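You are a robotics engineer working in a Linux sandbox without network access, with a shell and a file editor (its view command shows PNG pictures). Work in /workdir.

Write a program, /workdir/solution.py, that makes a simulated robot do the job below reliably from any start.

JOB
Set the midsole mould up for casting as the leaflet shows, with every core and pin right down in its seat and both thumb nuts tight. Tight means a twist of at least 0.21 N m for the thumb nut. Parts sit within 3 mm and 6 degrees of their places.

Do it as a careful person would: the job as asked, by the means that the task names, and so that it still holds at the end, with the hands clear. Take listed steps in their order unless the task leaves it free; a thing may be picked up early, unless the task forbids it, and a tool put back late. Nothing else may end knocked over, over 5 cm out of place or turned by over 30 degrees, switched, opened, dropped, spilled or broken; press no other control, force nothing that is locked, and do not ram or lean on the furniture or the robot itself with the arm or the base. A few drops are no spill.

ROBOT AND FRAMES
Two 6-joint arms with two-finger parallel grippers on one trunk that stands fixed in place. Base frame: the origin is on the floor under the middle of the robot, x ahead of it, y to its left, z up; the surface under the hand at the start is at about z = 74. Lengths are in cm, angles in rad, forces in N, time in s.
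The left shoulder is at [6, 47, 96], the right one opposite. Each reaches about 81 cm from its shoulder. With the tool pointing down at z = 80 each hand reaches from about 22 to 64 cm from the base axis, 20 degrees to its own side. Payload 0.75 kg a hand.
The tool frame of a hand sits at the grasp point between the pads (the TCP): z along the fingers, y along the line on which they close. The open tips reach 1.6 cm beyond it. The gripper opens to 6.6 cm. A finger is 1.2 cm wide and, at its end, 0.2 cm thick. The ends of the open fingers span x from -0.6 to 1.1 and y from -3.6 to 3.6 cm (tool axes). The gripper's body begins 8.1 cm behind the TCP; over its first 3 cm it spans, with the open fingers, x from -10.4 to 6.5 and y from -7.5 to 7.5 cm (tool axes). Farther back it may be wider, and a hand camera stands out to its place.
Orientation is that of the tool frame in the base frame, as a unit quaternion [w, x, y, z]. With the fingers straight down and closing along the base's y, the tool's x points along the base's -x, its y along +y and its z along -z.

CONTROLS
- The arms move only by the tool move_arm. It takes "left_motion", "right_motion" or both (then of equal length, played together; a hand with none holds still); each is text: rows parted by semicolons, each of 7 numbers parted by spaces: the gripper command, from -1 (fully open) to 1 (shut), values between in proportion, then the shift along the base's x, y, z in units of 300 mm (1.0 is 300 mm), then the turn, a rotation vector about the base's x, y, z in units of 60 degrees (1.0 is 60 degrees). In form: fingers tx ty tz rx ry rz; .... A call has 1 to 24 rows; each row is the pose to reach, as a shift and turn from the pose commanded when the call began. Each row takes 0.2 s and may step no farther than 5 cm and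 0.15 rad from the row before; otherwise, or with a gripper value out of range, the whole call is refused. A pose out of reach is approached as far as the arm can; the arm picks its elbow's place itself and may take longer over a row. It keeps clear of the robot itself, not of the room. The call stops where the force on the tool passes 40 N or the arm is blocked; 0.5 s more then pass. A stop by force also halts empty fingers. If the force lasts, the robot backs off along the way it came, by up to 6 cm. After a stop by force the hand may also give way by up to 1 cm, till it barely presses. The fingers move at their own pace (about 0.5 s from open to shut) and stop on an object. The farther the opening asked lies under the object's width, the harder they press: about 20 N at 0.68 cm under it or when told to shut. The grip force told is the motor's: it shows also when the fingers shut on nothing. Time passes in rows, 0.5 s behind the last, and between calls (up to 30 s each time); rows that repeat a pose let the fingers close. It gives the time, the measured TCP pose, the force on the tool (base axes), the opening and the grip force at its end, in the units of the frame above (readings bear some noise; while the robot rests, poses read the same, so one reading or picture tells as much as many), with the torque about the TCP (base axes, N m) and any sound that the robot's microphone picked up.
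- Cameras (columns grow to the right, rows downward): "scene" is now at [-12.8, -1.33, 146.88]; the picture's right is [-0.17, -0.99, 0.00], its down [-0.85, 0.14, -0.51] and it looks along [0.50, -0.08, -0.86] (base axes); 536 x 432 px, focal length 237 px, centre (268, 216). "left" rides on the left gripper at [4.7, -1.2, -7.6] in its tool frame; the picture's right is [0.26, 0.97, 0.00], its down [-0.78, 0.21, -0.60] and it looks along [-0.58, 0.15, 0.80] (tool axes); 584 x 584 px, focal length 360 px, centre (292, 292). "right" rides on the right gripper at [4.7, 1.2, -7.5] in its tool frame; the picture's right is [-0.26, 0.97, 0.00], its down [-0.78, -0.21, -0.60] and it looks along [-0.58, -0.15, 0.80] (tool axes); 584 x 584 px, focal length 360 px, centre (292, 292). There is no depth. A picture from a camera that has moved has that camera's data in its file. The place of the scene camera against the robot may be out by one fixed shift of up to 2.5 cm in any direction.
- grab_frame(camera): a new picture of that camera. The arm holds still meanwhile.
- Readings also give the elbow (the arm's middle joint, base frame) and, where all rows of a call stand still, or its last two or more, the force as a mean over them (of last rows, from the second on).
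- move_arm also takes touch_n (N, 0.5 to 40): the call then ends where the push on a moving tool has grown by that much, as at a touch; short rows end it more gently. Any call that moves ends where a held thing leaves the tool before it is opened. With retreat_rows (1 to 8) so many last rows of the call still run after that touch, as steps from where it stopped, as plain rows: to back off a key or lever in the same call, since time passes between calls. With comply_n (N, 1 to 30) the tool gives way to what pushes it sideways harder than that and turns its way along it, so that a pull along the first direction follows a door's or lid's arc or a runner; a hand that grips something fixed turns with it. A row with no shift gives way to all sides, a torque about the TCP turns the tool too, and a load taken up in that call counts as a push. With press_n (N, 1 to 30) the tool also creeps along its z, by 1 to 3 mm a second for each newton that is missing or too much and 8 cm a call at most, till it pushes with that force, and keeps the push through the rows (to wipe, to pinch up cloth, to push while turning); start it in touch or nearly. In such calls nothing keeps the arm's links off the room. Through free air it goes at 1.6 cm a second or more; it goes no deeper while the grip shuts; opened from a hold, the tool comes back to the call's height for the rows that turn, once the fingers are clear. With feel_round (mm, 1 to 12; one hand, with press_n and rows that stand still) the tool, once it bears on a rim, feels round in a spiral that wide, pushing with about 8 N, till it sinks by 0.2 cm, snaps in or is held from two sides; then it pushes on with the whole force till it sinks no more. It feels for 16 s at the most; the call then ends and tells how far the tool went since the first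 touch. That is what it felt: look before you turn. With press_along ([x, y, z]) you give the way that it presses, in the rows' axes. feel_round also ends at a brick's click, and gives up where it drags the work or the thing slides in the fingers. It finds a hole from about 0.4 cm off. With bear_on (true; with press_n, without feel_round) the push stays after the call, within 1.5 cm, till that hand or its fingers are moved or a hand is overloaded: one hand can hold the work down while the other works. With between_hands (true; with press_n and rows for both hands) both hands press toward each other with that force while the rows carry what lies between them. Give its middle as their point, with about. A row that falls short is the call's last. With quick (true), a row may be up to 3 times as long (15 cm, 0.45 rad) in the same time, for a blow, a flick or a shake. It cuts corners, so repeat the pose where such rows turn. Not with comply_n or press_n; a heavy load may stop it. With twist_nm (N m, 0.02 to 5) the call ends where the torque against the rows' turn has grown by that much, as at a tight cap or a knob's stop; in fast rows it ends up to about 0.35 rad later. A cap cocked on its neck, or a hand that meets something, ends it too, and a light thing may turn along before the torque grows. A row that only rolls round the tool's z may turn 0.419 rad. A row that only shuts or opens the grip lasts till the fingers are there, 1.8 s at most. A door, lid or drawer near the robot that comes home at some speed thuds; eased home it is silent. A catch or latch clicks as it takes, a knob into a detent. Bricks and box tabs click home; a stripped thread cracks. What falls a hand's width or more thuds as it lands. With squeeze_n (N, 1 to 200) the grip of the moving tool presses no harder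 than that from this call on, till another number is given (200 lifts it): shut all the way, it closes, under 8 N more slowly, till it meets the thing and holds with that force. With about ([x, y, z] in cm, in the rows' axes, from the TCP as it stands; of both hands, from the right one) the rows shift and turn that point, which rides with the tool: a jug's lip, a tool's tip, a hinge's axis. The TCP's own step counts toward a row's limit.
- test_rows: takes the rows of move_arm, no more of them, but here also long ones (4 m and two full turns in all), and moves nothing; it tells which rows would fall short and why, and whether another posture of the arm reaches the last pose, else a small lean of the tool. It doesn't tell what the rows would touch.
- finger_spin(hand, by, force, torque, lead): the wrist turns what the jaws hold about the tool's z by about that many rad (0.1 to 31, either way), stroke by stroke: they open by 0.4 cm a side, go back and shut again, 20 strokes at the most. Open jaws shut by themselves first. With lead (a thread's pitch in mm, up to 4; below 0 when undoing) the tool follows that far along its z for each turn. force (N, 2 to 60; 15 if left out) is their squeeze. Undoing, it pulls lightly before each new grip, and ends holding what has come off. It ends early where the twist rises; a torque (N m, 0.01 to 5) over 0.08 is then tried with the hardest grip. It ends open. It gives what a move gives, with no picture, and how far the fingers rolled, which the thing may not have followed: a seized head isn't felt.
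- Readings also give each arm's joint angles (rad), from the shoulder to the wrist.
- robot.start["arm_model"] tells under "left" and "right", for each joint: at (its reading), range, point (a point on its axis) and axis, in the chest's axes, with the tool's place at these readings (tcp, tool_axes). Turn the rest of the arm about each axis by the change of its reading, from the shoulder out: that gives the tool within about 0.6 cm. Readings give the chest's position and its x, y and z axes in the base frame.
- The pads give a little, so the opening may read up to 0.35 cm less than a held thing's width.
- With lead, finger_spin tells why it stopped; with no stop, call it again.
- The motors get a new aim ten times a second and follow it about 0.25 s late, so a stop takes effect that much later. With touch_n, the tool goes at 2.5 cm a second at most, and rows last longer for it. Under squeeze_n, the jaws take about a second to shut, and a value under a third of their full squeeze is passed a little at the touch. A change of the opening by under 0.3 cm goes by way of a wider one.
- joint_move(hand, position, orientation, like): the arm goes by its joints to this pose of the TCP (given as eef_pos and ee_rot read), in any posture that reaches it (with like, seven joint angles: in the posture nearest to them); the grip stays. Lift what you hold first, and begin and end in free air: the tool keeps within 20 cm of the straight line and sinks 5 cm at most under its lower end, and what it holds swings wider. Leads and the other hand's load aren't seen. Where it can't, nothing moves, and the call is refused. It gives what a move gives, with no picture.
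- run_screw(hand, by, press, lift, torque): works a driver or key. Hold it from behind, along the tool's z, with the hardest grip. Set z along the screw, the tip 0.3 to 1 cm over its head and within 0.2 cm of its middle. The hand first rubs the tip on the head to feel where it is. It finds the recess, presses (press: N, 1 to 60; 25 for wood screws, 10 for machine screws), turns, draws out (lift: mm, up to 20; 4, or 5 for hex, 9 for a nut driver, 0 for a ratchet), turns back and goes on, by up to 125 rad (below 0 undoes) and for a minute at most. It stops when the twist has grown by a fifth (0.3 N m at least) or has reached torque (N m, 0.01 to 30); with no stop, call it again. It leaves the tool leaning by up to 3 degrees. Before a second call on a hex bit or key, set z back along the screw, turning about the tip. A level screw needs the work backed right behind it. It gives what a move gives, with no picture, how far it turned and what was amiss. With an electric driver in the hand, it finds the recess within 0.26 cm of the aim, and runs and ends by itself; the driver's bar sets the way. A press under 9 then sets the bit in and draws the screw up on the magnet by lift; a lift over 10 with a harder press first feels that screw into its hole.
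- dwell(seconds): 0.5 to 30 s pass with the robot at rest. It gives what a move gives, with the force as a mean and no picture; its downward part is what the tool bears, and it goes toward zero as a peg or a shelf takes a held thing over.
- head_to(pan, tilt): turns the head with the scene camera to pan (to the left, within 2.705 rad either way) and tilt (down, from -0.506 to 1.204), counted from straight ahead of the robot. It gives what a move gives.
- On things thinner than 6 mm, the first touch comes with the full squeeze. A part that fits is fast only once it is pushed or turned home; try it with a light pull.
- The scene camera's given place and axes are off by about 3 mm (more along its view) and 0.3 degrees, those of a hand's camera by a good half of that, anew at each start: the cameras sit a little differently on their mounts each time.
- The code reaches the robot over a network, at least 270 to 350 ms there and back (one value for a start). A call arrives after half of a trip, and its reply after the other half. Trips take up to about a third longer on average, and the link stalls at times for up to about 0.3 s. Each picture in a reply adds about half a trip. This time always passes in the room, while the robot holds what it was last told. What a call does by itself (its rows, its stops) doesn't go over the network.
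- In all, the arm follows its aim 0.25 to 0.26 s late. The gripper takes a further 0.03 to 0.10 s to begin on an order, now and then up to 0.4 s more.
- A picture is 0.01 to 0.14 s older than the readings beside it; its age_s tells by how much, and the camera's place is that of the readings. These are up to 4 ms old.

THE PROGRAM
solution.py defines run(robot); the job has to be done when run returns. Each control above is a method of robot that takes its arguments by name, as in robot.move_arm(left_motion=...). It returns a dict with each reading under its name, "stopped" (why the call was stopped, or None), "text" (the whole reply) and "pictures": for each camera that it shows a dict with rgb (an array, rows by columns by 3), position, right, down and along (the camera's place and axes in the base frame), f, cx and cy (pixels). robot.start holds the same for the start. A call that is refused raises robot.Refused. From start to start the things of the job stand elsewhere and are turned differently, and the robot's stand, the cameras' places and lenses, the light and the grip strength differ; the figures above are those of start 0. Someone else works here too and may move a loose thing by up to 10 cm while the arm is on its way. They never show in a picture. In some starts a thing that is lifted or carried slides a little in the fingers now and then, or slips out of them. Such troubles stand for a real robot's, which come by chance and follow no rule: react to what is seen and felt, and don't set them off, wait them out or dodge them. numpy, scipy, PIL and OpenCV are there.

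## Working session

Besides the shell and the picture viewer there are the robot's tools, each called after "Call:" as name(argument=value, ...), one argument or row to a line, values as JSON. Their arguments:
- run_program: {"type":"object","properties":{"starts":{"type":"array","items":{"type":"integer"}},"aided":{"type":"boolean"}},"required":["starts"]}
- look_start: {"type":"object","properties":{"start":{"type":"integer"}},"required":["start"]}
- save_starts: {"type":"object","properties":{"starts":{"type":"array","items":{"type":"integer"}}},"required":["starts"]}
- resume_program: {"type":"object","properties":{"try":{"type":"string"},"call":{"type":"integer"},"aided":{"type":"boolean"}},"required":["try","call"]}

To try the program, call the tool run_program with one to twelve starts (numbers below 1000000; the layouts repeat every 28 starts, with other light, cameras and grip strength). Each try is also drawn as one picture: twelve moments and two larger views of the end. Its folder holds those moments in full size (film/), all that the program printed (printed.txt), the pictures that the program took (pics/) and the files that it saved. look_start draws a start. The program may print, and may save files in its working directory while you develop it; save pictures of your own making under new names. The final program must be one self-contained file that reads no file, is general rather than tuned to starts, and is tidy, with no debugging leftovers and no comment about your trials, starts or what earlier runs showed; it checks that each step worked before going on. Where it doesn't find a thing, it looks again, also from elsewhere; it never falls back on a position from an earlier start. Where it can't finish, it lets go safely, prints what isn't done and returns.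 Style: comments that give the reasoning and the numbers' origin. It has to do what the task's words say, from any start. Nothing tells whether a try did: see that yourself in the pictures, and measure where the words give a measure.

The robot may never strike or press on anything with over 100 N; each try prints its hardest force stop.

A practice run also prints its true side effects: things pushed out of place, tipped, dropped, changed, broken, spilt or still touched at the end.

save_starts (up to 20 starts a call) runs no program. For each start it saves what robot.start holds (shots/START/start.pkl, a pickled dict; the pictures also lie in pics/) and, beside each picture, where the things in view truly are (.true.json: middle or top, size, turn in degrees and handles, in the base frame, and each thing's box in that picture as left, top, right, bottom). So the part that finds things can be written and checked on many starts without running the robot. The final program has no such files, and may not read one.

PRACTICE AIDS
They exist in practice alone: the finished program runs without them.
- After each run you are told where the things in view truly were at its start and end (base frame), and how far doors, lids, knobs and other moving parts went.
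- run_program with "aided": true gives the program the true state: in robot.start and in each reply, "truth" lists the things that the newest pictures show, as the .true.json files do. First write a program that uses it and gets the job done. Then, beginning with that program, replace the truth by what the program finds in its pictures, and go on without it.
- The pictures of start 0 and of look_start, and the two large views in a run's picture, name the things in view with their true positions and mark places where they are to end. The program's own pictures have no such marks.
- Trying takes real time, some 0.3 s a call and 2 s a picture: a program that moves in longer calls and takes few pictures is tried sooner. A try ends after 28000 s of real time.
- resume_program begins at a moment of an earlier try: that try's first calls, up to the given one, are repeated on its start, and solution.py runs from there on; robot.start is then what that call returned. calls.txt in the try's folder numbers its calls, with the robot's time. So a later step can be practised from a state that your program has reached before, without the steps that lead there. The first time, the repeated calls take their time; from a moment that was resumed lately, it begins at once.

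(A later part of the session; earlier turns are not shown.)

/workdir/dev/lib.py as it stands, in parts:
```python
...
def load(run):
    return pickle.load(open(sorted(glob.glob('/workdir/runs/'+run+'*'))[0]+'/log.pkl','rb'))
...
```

```bash
cd /workdir; cut -c1-210 runs/021_start0/trace.txt
```

```text
   0     0  survey
   0     0  overview
   4     0 layout True (array([48.3, -6. , 77.8]), np.float64(-89.9)) (array([ 49. , -35.7,  76.4]), np.float64(-89.8)) (array([63.3, -9.6, 74. ]), np.float64(-84.3))
   4     0    new something brass [42.  21.9 74. ] yaw 0 lean 0 
   4     0    new something brass [54.4 18.3 74. ] yaw 0 lean 0 
   4     0    new something brass [ 32.8 -33.5  74. ] yaw 0 lean 0 
   4     0    new something brass [ 40.8 -30.7  74. ] yaw 0 lean 0 
   4     0    new something blue [ 32.1 -16.6  74. ] yaw 0 lean 0 
   4     0    new something green [ 29.7 -25.3  74. ] yaw 0 lean 0 
   4     0  calibrate
   6     0    mount True [ 0.   2.  -0.2]
   6     0    learn r mould 0.99/367 innov [ 9.  -6.9  4.2] rest [ 0. -0. -0.]
   8     0    learn r mould 0.99/294 innov [0.5 1.9 0.7] rest [0.2 0.2 0.1]
  10     0    learn r mould 0.98/275 innov [-2.1 -0.5 -0.7] rest [-0.1 -0.3 -0.3]
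  10     0  view of [ 49.  -35.7  76.4] (22, 0.8, 0.0)
  12     0    learn r rack 0.96/118 innov [0.7 6.9 1.1] rest [0.8 6.7 0.7]
  12     0    gone something brass [ 32.8 -33.5  74. ]
  12     0    gone something brass [ 40.8 -30.7  74. ]
  12     0    new sprue bush [ 40.4 -29.7  74. ] yaw 0 lean 0 TRUE [40.3, -30.7, 75.1] y-110 t0
  12     0    new something brass [ 34.  -33.2  74. ] yaw 0 lean 0 
  12     0  view of [ 34.  -33.2  75. ] (17, 0.8, 0.0)
  14     0    learn r mould 0.89/43 innov [ 3.  -1.8  0.4] rest [ 0.5 -0.7 -0. ]
  14     0    gone something brass [ 34.  -33.2  74. ]
  14     0    new arch core [ 32.9 -32.9  74. ] yaw -19 lean 0 TRUE [33.1, -33.8, 74.6] y-19 t0
  14     0 TAKE arch core right cost 2.1 tilt0.17 az2.82 st0.5 | tilt0.17 az1.57 st0.1 tip [0.  0.  1.1] 
  16     0    measure arch core True 0.77/43 moved [ 0.3  0.8 -0.9] at [ 32.9 -32.9  73.9] yaw 160.8+-0.9 TRUE [33.1, -33.8, 74.6] y-19 t0
  20    56    settle [ 1.6 -0.2  0.4] -> [ 0.2  0.1 -0.5] 3 F [-4.3 -0.9  2.1]
  21    58    shut 1.29 19.8
  23     0    load 0.95/37  vs grip [ 1.1 -0.3  0.5] lean 0.8 yaw 161.5 TRUE [33.3, -33.9, 76.8] y-18 t1
  23     0  insert at [-1.4 -0.2 -1.3]
  26     0    learn r mould 0.98/78 innov [0.6 0.7 0.7] rest [0.1 0.2 0.2]
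  26     0    load 0.85/33  vs grip [ 1.3 -0.4  0.4] lean 1.4 yaw 90.1 TRUE [48.0, -5.9, 78.5] y-90 t1
  31    76    settle [ 0.2 -2.8 -1.4] -> [-0.6 -0.4 -2.2] 4 F [-6.8 -6.8  0. ]
  32    79    push [1.4 1.  3. ] goal z 76.17 F [-7.  -6.8  2.1] w 1.29 TRUE [48.4, -5.5, 77.3] y-90 t2
  32    79  inserted
  35     0    learn r mould 0.93/120 innov [-0.   0.2  0.2] rest [-0.   0.1  0.1]
  35     0    height arch core -1.1 0.94/58 yaw -179.9 TRUE [48.3, -5.6, 77.0] y-89 t0
  35     0  view of [ 29.7 -25.3  75. ] (17, 0.8, 0.0)
  37     0    learn r mould 0.82/73 innov [ 0.2 -0.8 -0.5] rest [ 0.1 -0.4 -0.3]
  37     0    gone something green [ 29.7 -25.3  74. ]
  37     0    new ball core [ 29.6 -24.7  74. ] yaw -21 lean 0 TRUE [29.8, -25.6, 75.1] y146 t0
  37     0  view of [ 29.6 -24.7  75.1] (14, 0.95, 0.7)
  39     0    measure ball core True 0.98/72 moved [ 0.6 -0.1 -0.1] at [ 29.6 -24.7  74. ] yaw -32.4+-4.9 TRUE [29.8, -25.6, 75.1] y146 t0
  39     0  view of [ 29.6 -24.7  75.1] (14, 0.95, -0.7)
  42     0    measure ball core True 0.94/86 moved [-0.1 -0.3 -0.5] at [ 29.6 -24.8  73.9] yaw -32.5+-3.5 TRUE [29.8, -25.6, 75.1] y146 t0
  42     0  view of [ 29.6 -24.8  75. ] (14, 0.95, 0.0)
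  44     0    learn r mould 0.74/72 innov [ 0.5 -0.8 -0.4] rest [ 0.3 -0.5 -0.3]
  44     0    measure ball core True 0.95/85 moved [ 0.5  0.8 -0.2] at [ 29.7 -24.7  73.9] yaw -32.0+-3.1 TRUE [29.8, -25.6, 75.1] y146 t0
  44     0 TAKE ball core right cost 0.8 tilt0.18 az2.58 st0.4 | tilt0.17 az1.57 st0.1 tip [0.1 0.  1. ] 
  46     0    measure ball core True 0.97/73 moved [-1.3 -0.2  0.6] at [ 29.6 -24.7  74. ] yaw 147.7+-2.7 TRUE [29.8, -25.6, 75.1] y146 t0
  46     0    gone something blue [ 32.1 -16.6  74. ]
  46     0    new something blue [ 32.3 -16.5  74. ] yaw 0 lean 0 
  50   119    settle [ 2.2  0.8 -0.2] -> [ 0.3  0.8 -1.2] 3 F [-3.6 -3.1  1.1]
  51   120    shut 2.65 20.0
  53     0    load 0.93/62 SLID vs grip [ 2.   0.3 -1.1] lean 1.4 yaw 147.8 TRUE [29.9, -25.5, 77.3] y146 t1
  53     0  insert at [ 2.9 -0.  -1.2]
  55     0    learn r mould 0.97/131 innov [-0.1  0.   0.1] rest [-0.1 -0.   0. ]
  55     0    load 0.80/54  vs grip [-0.2 -0.1  0.5] lean 1.1 yaw 90.5 TRUE [48.4, -9.9, 78.6] y89 t1
  59   135    settle [-0.8 -1.2 -0.4] -> [-0.1  0.1 -1.2] 3 F [2.9 2.7 1.1]
  60   138    push [1.4 0.5 6. ] goal z 76.26 F [-3.8 -3.5 11.1] w 2.65 TRUE [48.6, -9.8, 78.0] y89 t0
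  61   140    push [ 1.1 -0.7  3.4] goal z 76.06 F [-1.9 -1.9  7. ] w 2.65 TRUE [48.5, -9.9, 77.6] y89 t6
  61   140  inserted
  64     0    learn r mould 0.98/182 innov [-0.2 -0.   0.4] rest [-0.1 -0.   0.3]
  64     0    height ball core -2.4 0.96/62 yaw -179.8 TRUE [48.5, -10.0, 77.5] y89 t0
  64     0  view of [ 32.3 -16.5  75. ] (17, 0.8, 0.0)
  66     0    learn r mould 0.83/170 innov [ 0.1 -0.7 -0.5] rest [ 0.1 -0.5 -0.4]
  66     0    gone something brass [54.4 18.3 74. ]
  66     0    gone something blue [ 32.3 -16.5  74. ]
  66     0    new something brass [53.5 17.5 74. ] yaw 0 lean 0 
  66     0    new heel core [ 32.  -16.2  74. ] yaw 99 lean 0 TRUE [32.1, -17.2, 75.1] y-75 t0
  66     0  view of [ 32.  -16.2  75.1] (14, 0.95, 0.7)
  68     0    measure heel core True 0.90/72 moved [0.4 0.1 0.3] at [ 32.  -16.2  74. ] yaw 103.4+-4.0 TRUE [32.1, -17.2, 75.1] y-75 t0
  68     0  view of [ 32.  -16.2  75.1] (14, 0.95, -0.7)
  70     0    learn r mould 0.82/85 innov [-0.2 -0.2 -0.3] rest [-0.1 -0.1 -0.2]
  70     0    measure heel core True 0.96/78 moved [-0.2 -0.  -0.6] at [ 32.  -16.2  74. ] yaw 104.7+-2.5 TRUE [32.1, -17.2, 75.1] y-75 t0
  70     0  view of [ 32.  -16.2  75.1] (14, 0.95, 0.0)
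  72     0    learn r mould 0.81/152 innov [-0.  -0.3 -0.6] rest [-0.  -0.2 -0.5]
  72     0    measure heel core True 0.91/74 moved [ 0.1  0.2 -0.3] at [ 32.  -16.2  73.9] yaw 104.4+-2.3 TRUE [32.1, -17.2, 75.1] y-75 t0
  72     0 TAKE heel core right cost 1.0 tilt0.35 az1.82 st0.4 | tilt0.35 az1.57 st0.2 tip [0.2 0.  1. ] 
  74     0    measure heel core True 0.79/61 moved [-0.1  0.2  0.6] at [ 32.  -16.2  74. ] yaw 104.0+-2.0 TRUE [32.1, -17.2, 75.1] y-75 t0
  76   173    settle [ 0.3 -1.8  0.2] -> [-0.  -0.2 -0.5] 1 F [-3.5 -2.7  2. ]
  77   174    shut 2.07 20.1
  79     0    load 0.88/57  vs grip [ 0.8 -0.   0.5] lean 1.5 yaw 104.3 TRUE [32.1, -17.2, 77.3] y-75 t2
  79     0  insert at [-5.2  0.  -1.2]
  82     0    learn r mould 0.83/59 innov [ 0.1  0.  -0.2] rest [ 0.1  0.  -0.2]
  82     0    load 0.88/56  vs grip [ 0.8 -0.   0.5] lean 0.6 yaw 90.7 TRUE [48.3, -2.0, 78.8] y-88 t1
  84   188    settle [-1.2 -1.4 -1.5] -> [-0.  -0.2 -1.4] 1 F [-8.9 -8.1  1. ]
  85   190    push [1.3 1.1 5.9] goal z 76.23 F [-10.  -11.1   6.6] w 2.07 TRUE [48.6, -1.6, 78.0] y-88 t2
  86   192    push [1.7 1.3 7.5] goal z 76.03 F [ 2.  -1.5 10.4] w 2.07 TRUE [48.6, -1.7, 78.0] y-89 t2
  86   192  inserted
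  89     0    learn r mould 1.00/120 innov [0.2 0.4 0. ] rest [0.2 0.3 0. ]
  89     0    height heel core -2.3 0.90/51 yaw 179.6 TRUE [48.5, -1.9, 77.5] y-91 t0
  89     0 TAKE guide pin right cost 0.8 tilt0.52 az1.38 st0.4 | tilt0.52 az0.79 st0.0 tip [0.4 0.  2.6] 
  92     0    learn r rack 0.93/84 innov [-1.8 -0.2  1.7] rest [-1.4 -0.2  1.4]
  92     0    measure guide pin True 0.87/42 moved [0.6 1.2 0.4] at [ 51.2 -42.5  74.8] yaw 78.3+-13.7 TRUE [51.2, -43.6, 77.0] y-90 t0
  93   208    settle [ 0.6 -0.1  0.9] -> [ 0.6 -0.1  0.9] 0 F [ 1.6 -0.7  2.6]
  94   210    shut 1.05 20.2
  96     0    learn r rack 0.69/50 innov [-0.5  0.6  1.2] rest [-0.3  0.4  1. ]
  96     0    load 0.84/37 SLID vs grip [ 1.9 -0.  -1.8] lean 1.9 yaw 79.1 TRUE [51.1, -43.7, 79.9] y-90 t2
  96     0  insert at [-7.8  3.9 -1.8]
  99     0    learn r mould 1.00/54 innov [ 0.  -0.5 -0.3] rest [ 0.  -0.3 -0.2]
  99     0    load 0.74/44  vs grip [ 0.2 -0.1 -0.2] lean 1.6 yaw 44.6 TRUE [52.5, 0.3, 80.8] y-124 t2
 101     0    learn r mould 1.00/54 innov [ 0.2 -0.1  0.1] rest [ 0.1 -0.1  0. ]
 101     0    load 0.73/44  vs grip [ 0.3 -0.1 -0.2] lean 0.2 yaw 44.9 TRUE [52.3, 0.9, 80.9] y-124 t0
 104   230    settle [-0.5 -1.  -0.5] -> [ 0.  -0.3 -1. ] 2 F [ 4.8  4.8 -1.8]
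 105   232    push [0.5 0.1 2.3] goal z 77.20 F [-0.2  1.4  2.4] w 1.05 TRUE [52.4, 0.8, 79.7] y-124 t2
 106   234    push [0.6 0.2 3.9] goal z 77.00 F [-1.7 -2.2  6.3] w 1.05 TRUE [52.4, 0.8, 79.7] y-124 t1
 107   236    push [ 0.  -0.1  3. ] goal z 76.50 F [1.9 0.8 2.1] w 1.05 TRUE [52.4, 0.8, 79.1] y-124 t1
 108   238    push [-0.2 -0.9  2.4] goal z 76.30 F [-1.3 -1.5  2.5] w 1.05 TRUE [52.3, 0.8, 78.9] y-124 t1
 109   240    push [-0.1 -0.8  2.7] goal z 75.65 F [-6.9 -7.4  1.7] w 1.05 TRUE [52.4, 0.8, 78.2] y-124 t1
 109   240  inserted
 112     0    learn r mould 1.00/37 innov [0.  0.2 0.1] rest [0.  0.1 0.1]
 112     0    height guide pin -0.2 0.82/37 yaw 133.9 TRUE [52.4, 0.8, 78.2] y-124 t0
 112     0 TAKE guide pin right cost 0.1 tilt0.26 az0.79 st0.1 | tilt0.26 az0.98 st0.0 tip [0.2 0.  2.5] 
 114     0    learn r rack 0.84/43 innov [ 0.2 -0.5  1.1] rest [ 0.2 -0.4  1. ]
 114     0    measure guide pin True 0.92/39 moved [0.5 0.5 0.3] at [ 51.2 -38.8  74.8] yaw 42.8+-14.5 TRUE [51.2, -39.8, 77.0] y-90 t0
 116     0    learn r rack 0.87/47 innov [-0.2 -0.   1.3] rest [-0.1  0.   1.2]
 116     0    measure guide pin True 0.90/39 moved [-0.  -0.   0.2] at [ 51.2 -38.8  74.8] yaw 44.1+-12.6 TRUE [51.2, -39.8, 77.0] y-90 t0
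 119   260    settle [1.1 0.7 0.8] -> [-0.2 -0.2  0.5] 2 F [-5.1 -1.5  1.8]
 120   261    shut 1.05 20.3
 122     0    learn r rack 0.81/37 innov [0.  0.4 1.2] rest [0.  0.4 1.1]
 122     0    load 0.73/30 SLID vs grip [1.2 0.  5.6] lean 2.6 yaw 44.7 TRUE [51.4, -39.9, 80.2] y-90 t2
 122     0  insert at [-7.8 -3.9 -1.8]
 125     0    learn r mould 0.98/82 innov [-0.3  0.1 -0.5] rest [-0.3  0.1 -0.4]
 125     0    load 0.75/31  vs grip [ 0.1 -0.  -0. ] lean 0.9 yaw 56.2 TRUE [44.7, 0.7, 81.6] y-78 t4
 130   280    settle [ 0.1 -2.9 -0.9] -> [-0.5 -0.1 -0.8] 4 F [-2.1 -2.6 -0.1]
 131   282    push [0.8 1.6 4.5] goal z 77.16 F [2.3 4.3 0.4] w 1.05 TRUE [44.7, 1.1, 80.5] y-78 t4
 132   284    push [-0.4 -0.3 -1.1] goal z 76.96 F [2.6 1.9 0.1] w 1.05 TRUE [44.6, 0.9, 79.8] y-78 t5
 133   286    push [-0.1 -0.6  1.3] goal z 76.46 F [ -7.3 -10.3  -0.4] w 1.05 TRUE [44.6, 0.9, 79.5] y-78 t5
 134   288    push [-0.2 -0.7  2.1] goal z 75.61 F [-5.7 -9.1  1.9] w 1.05 TRUE [44.6, 0.9, 78.7] y-78 t5
 134   288  inserted
 137     0    learn r mould 0.97/76 innov [-0.5  0.4 -0.4] rest [-0.4  0.3 -0.4]
 137     0    height guide pin -0.3 0.89/33 yaw 145.7 TRUE [44.6, 0.8, 78.2] y-76 t0
 137     0 TAKE guide pin right cost 0.1 tilt0.17 az0.59 st0.1 | tilt0.17 az0.79 st0.0 tip [0.1 0.  2.5] 
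 139     0    learn r rack 0.86/89 innov [ 0.2 -0.3  1. ] rest [ 0.2 -0.2  0.9]
 139     0    measure guide pin True 0.94/37 moved [0.5 0.1 0.2] at [ 46.8 -42.6  74.8] yaw 34.8+-11.5 TRUE [46.8, -43.6, 77.0] y-90 t0
 141     0    learn r rack 0.81/73 innov [ 0.1 -0.1  0.6] rest [ 0.1 -0.   0.6]
 141     0    measure guide pin True 0.97/40 moved [-0.3 -0.1  0.2] at [ 46.8 -42.7  74.8] yaw 35.0+-11.0 TRUE [46.8, -43.6, 77.0] y-90 t0
 142   304    settle [0.5 0.9 0.4] -> [0.5 0.9 0.4] 0 F [ 0.7 -0.3  2.8]
 143   306    shut 1.05 19.5
 145     0    learn r rack 0.79/65 innov [-0.   0.4  0.2] rest [0.  0.4 0.2]
 145     0    load 0.89/26  vs grip [ 0.7 -0.3  0.3] lean 1.9 yaw 35.4 TRUE [46.6, -43.6, 80.1] y-92 t1
 145     0  insert at [ 8.2 -3.9 -1.8]
 148     0    learn r mould 0.97/83 innov [0.4 0.1 0. ] rest [0.3 0.1 0. ]
 148     0    load 0.96/28  vs grip [ 0.7 -0.2  0.3] lean 0.4 yaw 45.1 TRUE [44.7, -15.4, 81.1] y-82 t1
 149   319    settle [-0.2 -0.2  0.1] -> [-0.2 -0.2  0.1] 0 F [1.  0.4 2.1]
 150   321    push [-0.8 -0.8  0.2] goal z 77.20 F [0.9 1.2 2.3] w 1.05 TRUE [44.5, -15.2, 79.5] y-82 t1
 151   323    push [-0.1 -0.8 -0.1] goal z 76.50 F [-4.8 -4.1  0.1] w 1.05 TRUE [44.6, -15.2, 78.8] y-82 t1
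 152   325    push [ 0.9 -0.2  2.2] goal z 75.65 F [1.8 0.5 9.2] w 1.05 TRUE [44.6, -15.1, 78.2] y-83 t1
 152   325  inserted
 155     0    learn r mould 1.00/93 innov [0.1 0.  0. ] rest [0.1 0.  0. ]
 155     0    height guide pin 1.1 0.93/35 yaw 137.1 TRUE [44.6, -15.2, 78.2] y-83 t0
 155     0  view of [33.9  3.4 76. ] (22, 0.8, 0.0)
 157     0 TAKE cover plate right cost 0.9 tilt0.26 az-0.03 st0.2 | tilt0.26 az0.00 st0.1 tip [-1.8  0.2  1.5] 
 159     0    measure cover plate True 0.97/215 moved [ 0.6  0.  -0.5] at [34.2  1.7 73.9] yaw -91.8+-0.6 TRUE [34.4, 0.7, 75.6] y-92 t0
 162   345    settle [-1.8 -1.7 -2.3] -> [-0.2  0.1 -0.1] 2 F [-4.2 -8.4  0.7]
 163   347    shut 1.4 19.5
 165     0    load 0.97/119  vs grip [ 0.2 -0.1  0.3] lean 2.6 yaw -91.6 TRUE [34.3, 0.7, 77.3] y-92 t3
 166   352 SETBACK in send : stopped in row 8 (right hand): the force on the tool passed its limit at 40 N (the readings are from after the stop); the commanded pose is now the me
 166   352  recover
 167   355  lay
 168   357 SETBACK in send : stopped in row 7 (right hand): the force on the tool passed its limit at 40 N (the readings are from after the stop); the commanded pose is now the me
```

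View /workdir/runs/021_start0/film.png

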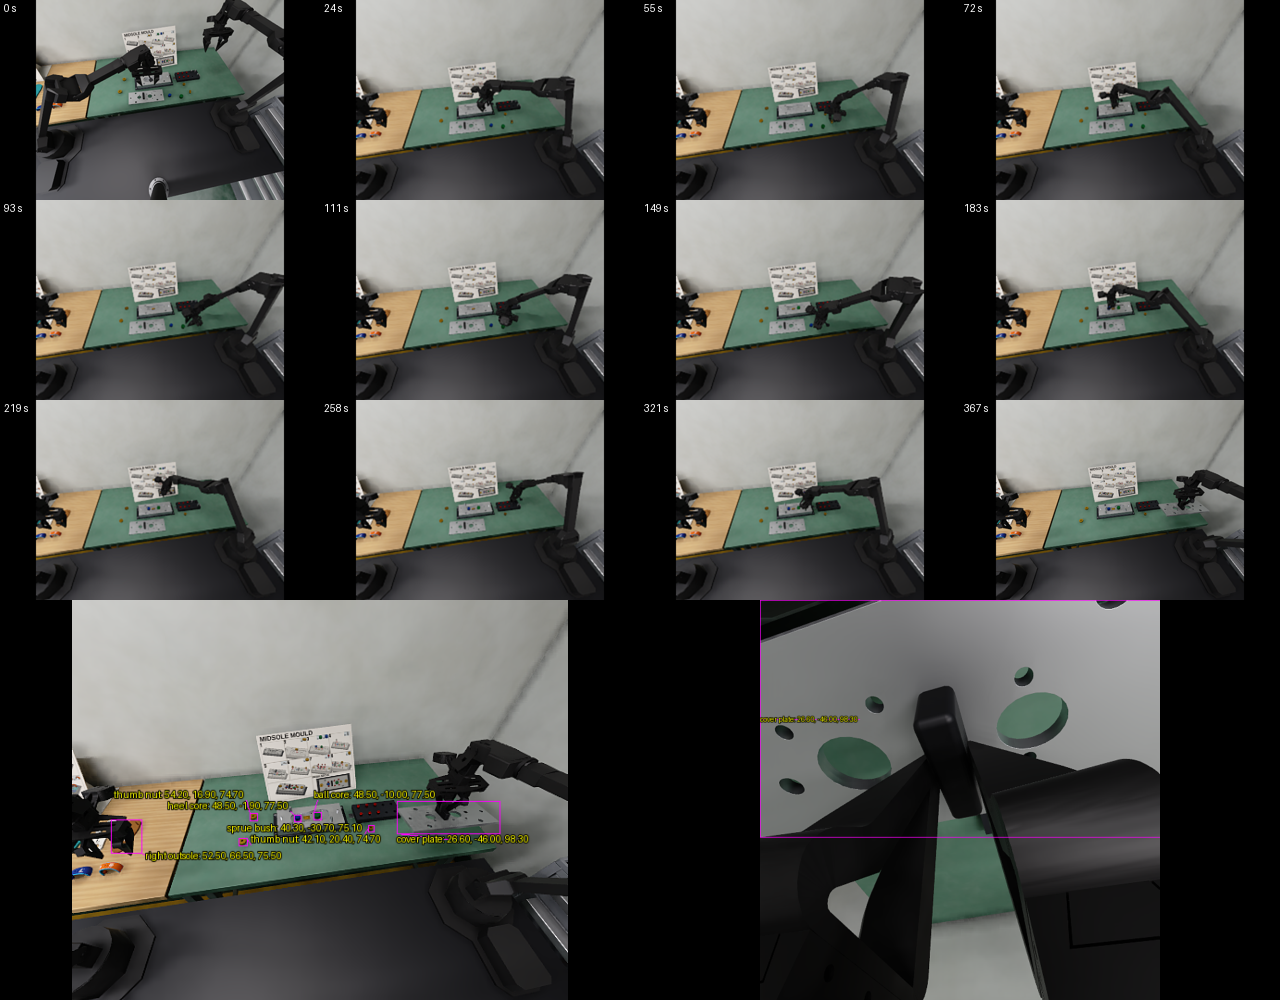

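```bash
cd /workdir; python3 - <<'E'
exec(open('/workdir/dev/lib.py').read())
L=load('021_start0')
for n in (163,164,166,167,168):
    e=L[n]; o=e['out']; print(n,e['name'],o['right_eef_pos'],o['right_ft_force'],o['right_width'],o['right_joint angles'])
    if n in(166,168): print(np.array([r.split() for r in e['kw']['right_motion'].split(';')],float)[:,1:]*[30,30,30,1.047,1.047,1.047]); print([t for t in (o['truth']['things'] if isinstance(o['truth'],dict) else o['truth']) if 'plate' in t['name']])
E
grep -n -A400 "view of.*(22, 0.8" runs/021_start20/trace.txt | grep -v "learn\|settle" | awk 'NR>1' | cut -d- -f2- | cut -c1-170 | sed -n '1,1p'; grep -v "learn" runs/021_start20/trace.txt | cut -c1-180 | sed -n '12,135p'
```

```text
163 move_arm [34.05, 3.51, 77.13] [-3.5, -9.9, 1.1] 1.4 [1.162, 0.951, 0.0, 1.047, -0.332, 1.047, 1.361]
164 move_arm [34.0, 3.53, 78.7] [-1.5, -2.0, -7.9] 1.36 [1.161, 0.953, 0.0, 0.981, -0.311, 1.147, 1.323]
166 move_arm [34.35, 1.07, 77.5] [-4.1, -9.7, -3.3] 1.48 [1.138, 0.944, 0.0, 1.04, -0.307, 1.161, 1.292]
[[ 0.005 -0.011  1.062  0.001 -0.001 -0.001]
 [-0.002 -0.047  2.066  0.001 -0.001 -0.001]
 [-0.01  -0.083  3.069  0.    -0.001 -0.002]
 [-0.01  -0.083  3.069  0.    -0.001 -0.002]
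 [ 0.527 -0.878  3.006 -0.002 -0.003  0.001]
 [ 1.183 -1.732  3.533  0.001 -0.008  0.006]
 [ 2.16  -3.224  4.4    0.007 -0.014  0.014]
 [ 2.998 -4.795  5.254  0.013 -0.02   0.022]
 [ 3.712 -6.445  6.102  0.019 -0.025  0.029]
 [ 4.084 -7.469  6.609  0.022 -0.028  0.033]
 [ 4.307 -8.166  6.946  0.025 -0.031  0.036]
 [ 4.307 -8.166  6.946  0.025 -0.031  0.036]
 [ 4.307 -8.166  6.946  0.025 -0.031  0.036]]
[{'name': 'cover plate', 'centre': [34.6, -1.8, 76.1], 'size': [26.4, 10.4, 3.2], 'yaw': -91.0, 'tilt': 2, 'foot_top_z': [74.0, 78.2]}]
167 move_arm [34.28, 1.46, 79.96] [-0.5, -1.7, -8.3] 1.36 [1.141, 0.946, 0.0, 0.948, -0.293, 1.281, 1.251]
168 move_arm [34.03, -0.83, 77.63] [-4.3, -9.8, -1.4] 1.52 [1.129, 0.932, 0.0, 1.063, -0.304, 1.227, 1.271]
[[ -0.01   -0.036   1.036  -0.     -0.     -0.001]
 [ -0.02   -0.073   2.072  -0.     -0.001  -0.001]
 [ -0.02   -0.073   2.072  -0.     -0.001  -0.001]
 [  0.232  -0.773   1.71    0.001  -0.014  -0.007]
 [  0.431  -1.544   1.703   0.01   -0.021  -0.005]
 [  0.645  -2.943   1.684   0.026  -0.033  -0.002]
 [  0.704  -4.474   1.659   0.043  -0.043   0.003]
 [  0.604  -6.128   1.627   0.06   -0.051   0.008]
 [  0.34   -7.894   1.588   0.077  -0.057   0.013]
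 [ -0.091  -9.762   1.544   0.095  -0.062   0.02 ]
 [ -0.693 -11.72    1.494   0.114  -0.065   0.026]
 [ -1.136 -12.934   1.462   0.126  -0.065   0.03 ]
 [ -1.465 -13.759   1.439   0.134  -0.066   0.033]
 [ -1.465 -13.759   1.439   0.134  -0.066   0.033]
 [ -1.721 -14.11   -1.471   0.107  -0.047   0.034]
 [ -1.759 -14.099  -2.977   0.108  -0.045   0.035]
 [ -1.759 -14.099  -2.977   0.108  -0.045   0.035]
 [ -1.759 -14.099  -2.977   0.108  -0.045   0.035]]
[{'name': 'cover plate', 'centre': [34.2, -3.7, 76.2], 'size': [26.4, 10.4, 3.2], 'yaw': -90.0, 'tilt': 3, 'foot_top_z': [74.0, 78.5]}]
  12     0    gone something brass [ 34.2 -37.3  74. ]
  12     0    gone something brass [ 34.2 -37.3  74. ]
  12     0    gone something brass [ 42.9 -50.1  74. ]
  12     0    gone something blue [ 31.4 -26.3  74. ]
  12     0    gone something green [ 29.9 -32.2  74. ]
  12     0    new arch core [ 34.2 -36.5  74. ] yaw 88 lean 0 TRUE [33.6, -38.4, 74.6] y-91 t0
  12     0    new sprue bush [ 42.3 -48.8  74. ] yaw 2 lean 0 TRUE [41.7, -50.7, 75.1] y-112 t0
  12     0    new something blue [ 31.  -25.3  74. ] yaw 0 lean 0 
  12     0    new something green [ 30.4 -31.3  74. ] yaw 0 lean 0 
  12     0 TAKE arch core right cost 1.8 tilt0.09 az-1.60 st0.4 | tilt0.09 az1.57 st0.1 tip [0.  0.  0.9] 
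  14     0    measure arch core True 0.78/42 moved [-0.8 -0.9  0.2] at [ 34.1 -36.6  74. ] yaw -91.3+-1.0 TRUE [33.6, -38.4, 74.6] y-91 t0
  14     0    gone something green [ 30.4 -31.3  74. ]
  14     0    new ball core [ 29.7 -31.6  74. ] yaw 22 lean 0 TRUE [29.2, -33.3, 75.1] y-169 t0
  17    51    settle [-0.9 -3.1 -1.4] -> [-0.  -0.  -0.6] 2 F [-2.2 -0.9 -0.8]
  18    53    shut 1.29 30.3
  20     0    load 0.95/31 SLID vs grip [-2.1 -0.1  2.7] lean 3.4 yaw -91.5 TRUE [33.9, -38.2, 76.9] y-92 t1
  20     0  insert at [-1.4 -0.2 -1.3]
  24     0    load 0.96/32  vs grip [0.1 0.1 0.3] lean 1.7 yaw 90.5 TRUE [42.9, -6.0, 78.4] y90 t4
  26     0    load 0.95/31  vs grip [0.  0.1 0.3] lean 0.2 yaw 89.3 TRUE [43.3, -5.7, 79.1] y89 t3
  31    79    settle [ 1.1 -1.3 -0.4] -> [-0.1  0.3  1.6] 4 F [ 2.2  3.  -0.5]
  32    82    push [-0.   0.1  1.8] goal z 76.16 F [-0.5  1.3  2.3] w 1.29 TRUE [43.3, -5.6, 77.3] y89 t3
  32    82  inserted
  35     0    height arch core -2.0 0.92/38 yaw 180.0 TRUE [43.3, -5.6, 77.0] y90 t0
  35     0  view of [ 29.7 -31.6  75.1] (14, 0.95, 0.7)
  38     0    measure ball core False 0.00/0 moved [0. 0. 0.] at [ 29.7 -31.6  74. ] yaw 22.5+-17.2 TRUE [24.3, -42.0, 75.1] y-171 t0
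  38     0    gone something blue [ 31.  -25.3  74. ]
  38     0    new heel core [ 31.2 -25.5  74. ] yaw 117 lean 0 TRUE [30.5, -27.5, 75.1] y-63 t0
  38     0 SETBACK in study : the ball core isn't where it was
  38     0  recover
  40    98  view of [ 29.2 -30.2  75. ] (21, 0.4)
  42     0    gone core pin [ 42.5 -26.6  74.2]
  42     0    new core pin [ 42.6 -25.3  74.6] yaw -146 lean 90 TRUE [39.5, -24.0, 74.6] y43 t90
  42     0    new ball core [ 24.9 -40.   74. ] yaw 7 lean 0 TRUE [24.3, -42.0, 75.1] y-171 t0
  42     0  view of [ 24.9 -40.   75.1] (14, 0.95, 0.7)
  44     0    measure ball core True 0.93/70 moved [-0.2  0.4  0.2] at [ 24.9 -40.   74. ] yaw 10.1+-4.0 TRUE [24.3, -42.0, 75.1] y-171 t0
  44     0  view of [ 24.9 -40.   75.1] (14, 0.95, -0.7)
  47     0    measure ball core False 0.34/6 moved [0. 0. 0.] at [ 24.9 -40.   74. ] yaw 10.1+-4.0 TRUE [24.3, -42.0, 75.1] y-171 t0
  47     0 SETBACK in study : the ball core isn't where it was
  47     0  recover
  49   116  view of [ 26.  -39.8  75. ] (21, 0.4)
  51     0    new ball core [ 25. -40.  74.] yaw 2 lean 0 TRUE [24.3, -42.0, 75.1] y-171 t0
  51     0  view of [ 25.  -40.   75.1] (14, 0.95, 0.7)
  53     0    measure ball core True 0.94/47 moved [-0.3 -0.2 -0.1] at [ 24.9 -40.   74. ] yaw 5.9+-8.1 TRUE [24.3, -42.0, 75.1] y-171 t0
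  53     0  view of [ 24.9 -40.   75.1] (14, 0.95, -0.7)
  55     0    measure ball core True 0.93/47 moved [ 0.1 -0.1  0. ] at [ 24.9 -40.   74. ] yaw 7.2+-6.3 TRUE [24.3, -42.0, 75.1] y-171 t0
  55     0  view of [ 24.9 -40.   75.1] (14, 0.95, 0.0)
  57     0    measure ball core True 0.94/54 moved [ 0.2 -0.1  0.1] at [ 25.  -40.1  74. ] yaw 6.5+-5.1 TRUE [24.3, -42.0, 75.1] y-171 t0
  57     0 TAKE ball core right cost 1.6 tilt-0.09 az0.11 st0.4 | tilt-0.09 az1.57 st0.1 tip [-0.  0.  1.] 
  59     0    measure ball core True 0.92/61 moved [-0.   0.5 -0.3] at [ 25. -40.  74.] yaw 6.0+-3.6 TRUE [24.3, -42.0, 75.1] y-171 t0
  62   135    settle [-2.3  1.4  0.5] -> [ 0.7 -0.7  1. ] 2 F [ 3.6  1.2 -5.3]
  63   136    shut 2.62 30.4
  65     0    load 1.00/49  vs grip [ 0.6  0.  -0.5] lean 0.3 yaw 5.8 TRUE [24.6, -42.0, 77.3] y-172 t1
  65     0  insert at [ 2.9  0.  -1.2]
  68     0    load 0.82/41  vs grip [ 0.4  0.  -0.1] lean 1.5 yaw 90.0 TRUE [42.8, -10.0, 78.8] y-88 t2
  70     0    load 0.86/41  vs grip [ 0.5 -0.  -0.2] lean 0.2 yaw 89.6 TRUE [43.7, -10.1, 79.3] y-88 t0
  75   158    settle [-1.7  0.4  0.1] -> [-1.5 -0.9 -0.7] 4 F [ 7.4  7.3 -2.5]
  76   161    push [-0.3 -0.2  0.4] goal z 76.25 F [3.7 4.8 8. ] w 2.62 TRUE [43.4, -9.9, 77.5] y-88 t1
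  76   161  inserted
  79     0    height ball core -2.9 0.94/61 yaw -179.2 TRUE [43.4, -9.9, 77.5] y-88 t0
  79     0  view of [ 31.2 -25.5  75.1] (14, 0.95, 0.7)
  81     0    measure heel core True 0.92/75 moved [-0.8 -0.8  0.2] at [ 31.1 -25.6  74. ] yaw 110.5+-4.0 TRUE [30.5, -27.5, 75.1] y-63 t0
  81     0  view of [ 31.1 -25.6  75.1] (14, 0.95, -0.7)
  83     0    measure heel core True 0.94/76 moved [ 0.8 -1.2 -0. ] at [ 31.2 -25.7  74. ] yaw 113.0+-2.7 TRUE [30.5, -27.5, 75.1] y-63 t0
  83     0  view of [ 31.2 -25.7  75.1] (14, 0.95, 0.0)
  85     0    measure heel core True 0.88/72 moved [ 0.5  1.1 -0.2] at [ 31.2 -25.6  74. ] yaw 113.3+-2.5 TRUE [30.5, -27.5, 75.1] y-63 t0
  85     0 TAKE heel core right cost 0.7 tilt0.17 az-1.16 st0.4 | tilt0.17 az1.57 st0.1 tip [0.1 0.  1. ] 
  87     0    measure heel core True 0.86/59 moved [-0.9 -1.   0.1] at [ 31.1 -25.7  74. ] yaw -66.5+-2.1 TRUE [30.5, -27.5, 75.1] y-63 t0
  89   193    settle [-1.1  0.  -0.1] -> [0.3 0.4 0.8] 1 F [-2.5 -3.3  1.3]
  90   194    shut 2.06 29.9
  92     0    load 0.94/55  vs grip [ 0.2  0.2 -0.6] lean 0.7 yaw -66.9 TRUE [30.6, -27.4, 77.4] y-64 t1
  92     0  insert at [-5.2  0.  -1.2]
  95     0    load 0.82/49  vs grip [ 0.1  0.2 -0.2] lean 1.1 yaw 90.0 TRUE [43.3, -1.9, 78.7] y93 t1
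  98   214    settle [-0.8 -1.4 -2.9] -> [-0.2 -0.   0. ] 2 F [-5.7 -6.2  0.9]
  99   216    push [ 0.3 -0.   1.4] goal z 76.22 F [-7.4 -7.8  3.7] w 2.06 TRUE [43.6, -1.7, 77.5] y93 t2
  99   216  inserted
 102     0    height heel core -1.5 0.87/49 yaw -179.5 TRUE [43.5, -1.7, 77.5] y93 t0
 102     0 TAKE guide pin right cost 0.3 tilt0.35 az-0.79 st0.3 | tilt0.35 az0.78 st0.0 tip [0.3 0.  2.5] 
 105     0    measure guide pin True 0.99/44 moved [0.  0.2 0.1] at [ 46.8 -37.9  74.8] yaw -45.7+-12.8 TRUE [46.2, -39.8, 77.0] y-90 t0
 106   234    settle [-0.  -0.3 -0.6] -> [-0.  -0.3 -0.6] 0 F [0.6 0.7 2.1]
 107   236    shut 1.05 29.7
 109     0    load 0.65/35  vs grip [0.5 0.1 0. ] lean 1.9 yaw -46.3 TRUE [46.3, -39.7, 80.4] y-91 t3
 109     0  insert at [-7.8  3.9 -1.8]
 112     0    load 0.73/38  vs grip [0.2 0.1 0. ] lean 1.4 yaw 45.0 TRUE [47.3, 0.7, 80.6] y1 t1
 116   253    settle [-0.7 -1.1 -0.3] -> [ 0.   0.4 -0.8] 3 F [-7.1 -8.1  0.3]
 117   255    push [2.2 2.6 4.8] goal z 77.22 F [2.5 4.5 5.2] w 1.05 TRUE [47.7, 1.1, 79.9] y1 t4
 118   257    push [1.3 1.5 1.6] goal z 77.02 F [1.6 3.7 1.4] w 1.05 TRUE [47.5, 1.0, 79.4] y0 t9
 119   260    push [1.5 1.8 2.6] goal z 76.52 F [1.3 2.5 2.1] w 1.05 TRUE [47.5, 1.0, 79.0] y1 t8
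 120   261    push [1.2 1.6 3.1] goal z 76.32 F [2.9 4.4 2.1] w 1.05 TRUE [47.5, 1.0, 78.9] y1 t8
 121   264    push [1.4 1.4 4.6] goal z 75.67 F [-0.8 -1.1 10.6] w 1.05 TRUE [47.5, 0.9, 78.4] y1 t8
 121   264  inserted
 124     0    height guide pin 0.6 0.90/37 yaw 136.0 TRUE [47.4, 0.8, 78.2] y5 t0
 124     0 TAKE guide pin right cost 0.1 tilt0.17 az-0.40 st0.1 | tilt0.17 az0.78 st0.0 tip [0.1 0.  2.5] 
 126     0    measure guide pin True 0.96/39 moved [ 0.3 -0.2  0.1] at [ 46.8 -41.7  74.8] yaw -23.1+-13.2 TRUE [46.2, -43.6, 77.0] y-90 t0
 128     0    measure guide pin True 0.97/41 moved [-0.3  0.1  0.2] at [ 46.8 -41.7  74.8] yaw -21.9+-10.2 TRUE [46.2, -43.6, 77.0] y-90 t0
 129   280    settle [-0.7 -0.5  0.3] -> [-0.7 -0.5  0.3] 0 F [1.3 0.  2.2]
 130   282    shut 1.05 29.9
 132     0    load 0.77/26  vs grip [0.4 0.2 0.2] lean 1.5 yaw -22.7 TRUE [46.4, -43.6, 80.4] y-91 t2
 132     0  insert at [-7.8 -3.9 -1.8]
 135     0    load 0.97/32  vs grip [0.7 0.4 0.2] lean 1.4 yaw 44.5 TRUE [39.4, 0.7, 80.6] y-24 t2
 140   302    settle [ 2.1 -3.3 -0.9] -> [-0.1 -0.7 -0.2] 4 F [-5.  -6.9 -0.3]
 141   304    push [-0.5 -0.2 -0. ] goal z 77.18 F [-0.6  0.5  2. ] w 1.05 TRUE [39.7, 0.9, 79.4] y-26 t2
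 142   307    push [-0.6 -1.1 -0.3] goal z 76.48 F [0.4 0.4 1.5] w 1.05 TRUE [39.7, 0.8, 78.7] y-26 t1
 143   309    push [-0.5 -0.3  3.7] goal z 75.63 F [ -8.1 -11.8   4.9] w 1.05 TRUE [39.7, 0.9, 78.2] y-26 t2
 143   309  inserted
 146     0    height guide pin 0.5 0.93/35 yaw 135.1 TRUE [39.6, 0.8, 78.2] y-27 t0
 146     0 TAKE guide pin right cost 0.2 tilt0.17 az-0.79 st0.2 | tilt0.17 az0.59 st0.0 tip [0.1 0.  2.5] 
 148     0    measure guide pin True 0.94/38 moved [ 0.1 -0.3  0.1] at [ 42.4 -41.7  74.8] yaw -47.2+-11.4 TRUE [41.8, -43.6, 77.0] y-90 t0
 150     0    measure guide pin True 0.93/39 moved [-0.1  0.2 -0. ] at [ 42.4 -41.7  74.8] yaw -47.4+-7.6 TRUE [41.8, -43.6, 77.0] y-90 t0
 153   328    settle [-1.2 -0.2  0.7] -> [ 0.3  0.4 -0.6] 2 F [-2.3 -0.5  0.7]
 154   330    shut 1.05 30.1
 156     0    load 0.79/25  vs grip [ 0.4  0.  -0.1] lean 1.5 yaw -48.0 TRUE [42.0, -43.6, 80.3] y-91 t2
 156     0  insert at [ 8.2 -3.9 -1.8]
 159     0    load 0.99/32  vs grip [ 0.3  0.1 -0. ] lean 0.9 yaw 33.8 TRUE [39.5, -15.3, 81.0] y-9 t1
 164   349    settle [-0.  -1.  -0.3] -> [0.9 1.1 0.3] 4 F [-3.9 -2.7  0.6]
 165   351    push [0.7 0.1 0.8] goal z 77.22 F [0.9 1.1 1.8] w 1.05 TRUE [39.7, -15.1, 79.5] y-9 t2
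 166   353    push [-0.3  0.3 -0.4] goal z 76.52 F [0.9 0.3 1.6] w 1.05 TRUE [39.6, -15.1, 78.7] y-9 t2
 167   355    push [0.7 0.5 3.4] goal z 75.67 F [-3.  -2.3 11.3] w 1.05 TRUE [39.7, -15.1, 78.2] y-9 t3
 167   355  inserted
 170     0    height guide pin 0.7 0.77/29 yaw 124.7 TRUE [39.6, -15.2, 78.2] y-9 t0
 170     0  view of [29.6  3.3 76. ] (22, 0.8, 0.0)
 172     0 TAKE cover plate right cost 0.8 tilt0.18 az0.07 st0.1 | tilt0.17 az-0.00 st0.1 tip [-1.8  0.1  1.5] 
 174     0    measure cover plate True 0.99/202 moved [-0.1 -0.4 -1. ] at [30.   1.6 74. ] yaw -86.0+-0.6 TRUE [29.2, -0.3, 75.6] y-86 t0
 178   377    settle [-2.6  0.7 -0.3] -> [-0.4  0.  -1.1] 3 F [-1.9 -1.8  0.2]
 179   378    shut 1.36 29.3
 181     0    load 0.97/117  vs grip [ 0.2 -0.1 -0. ] lean 2.9 yaw -86.8 TRUE [28.8, -0.6, 76.7] y-87 t3
```

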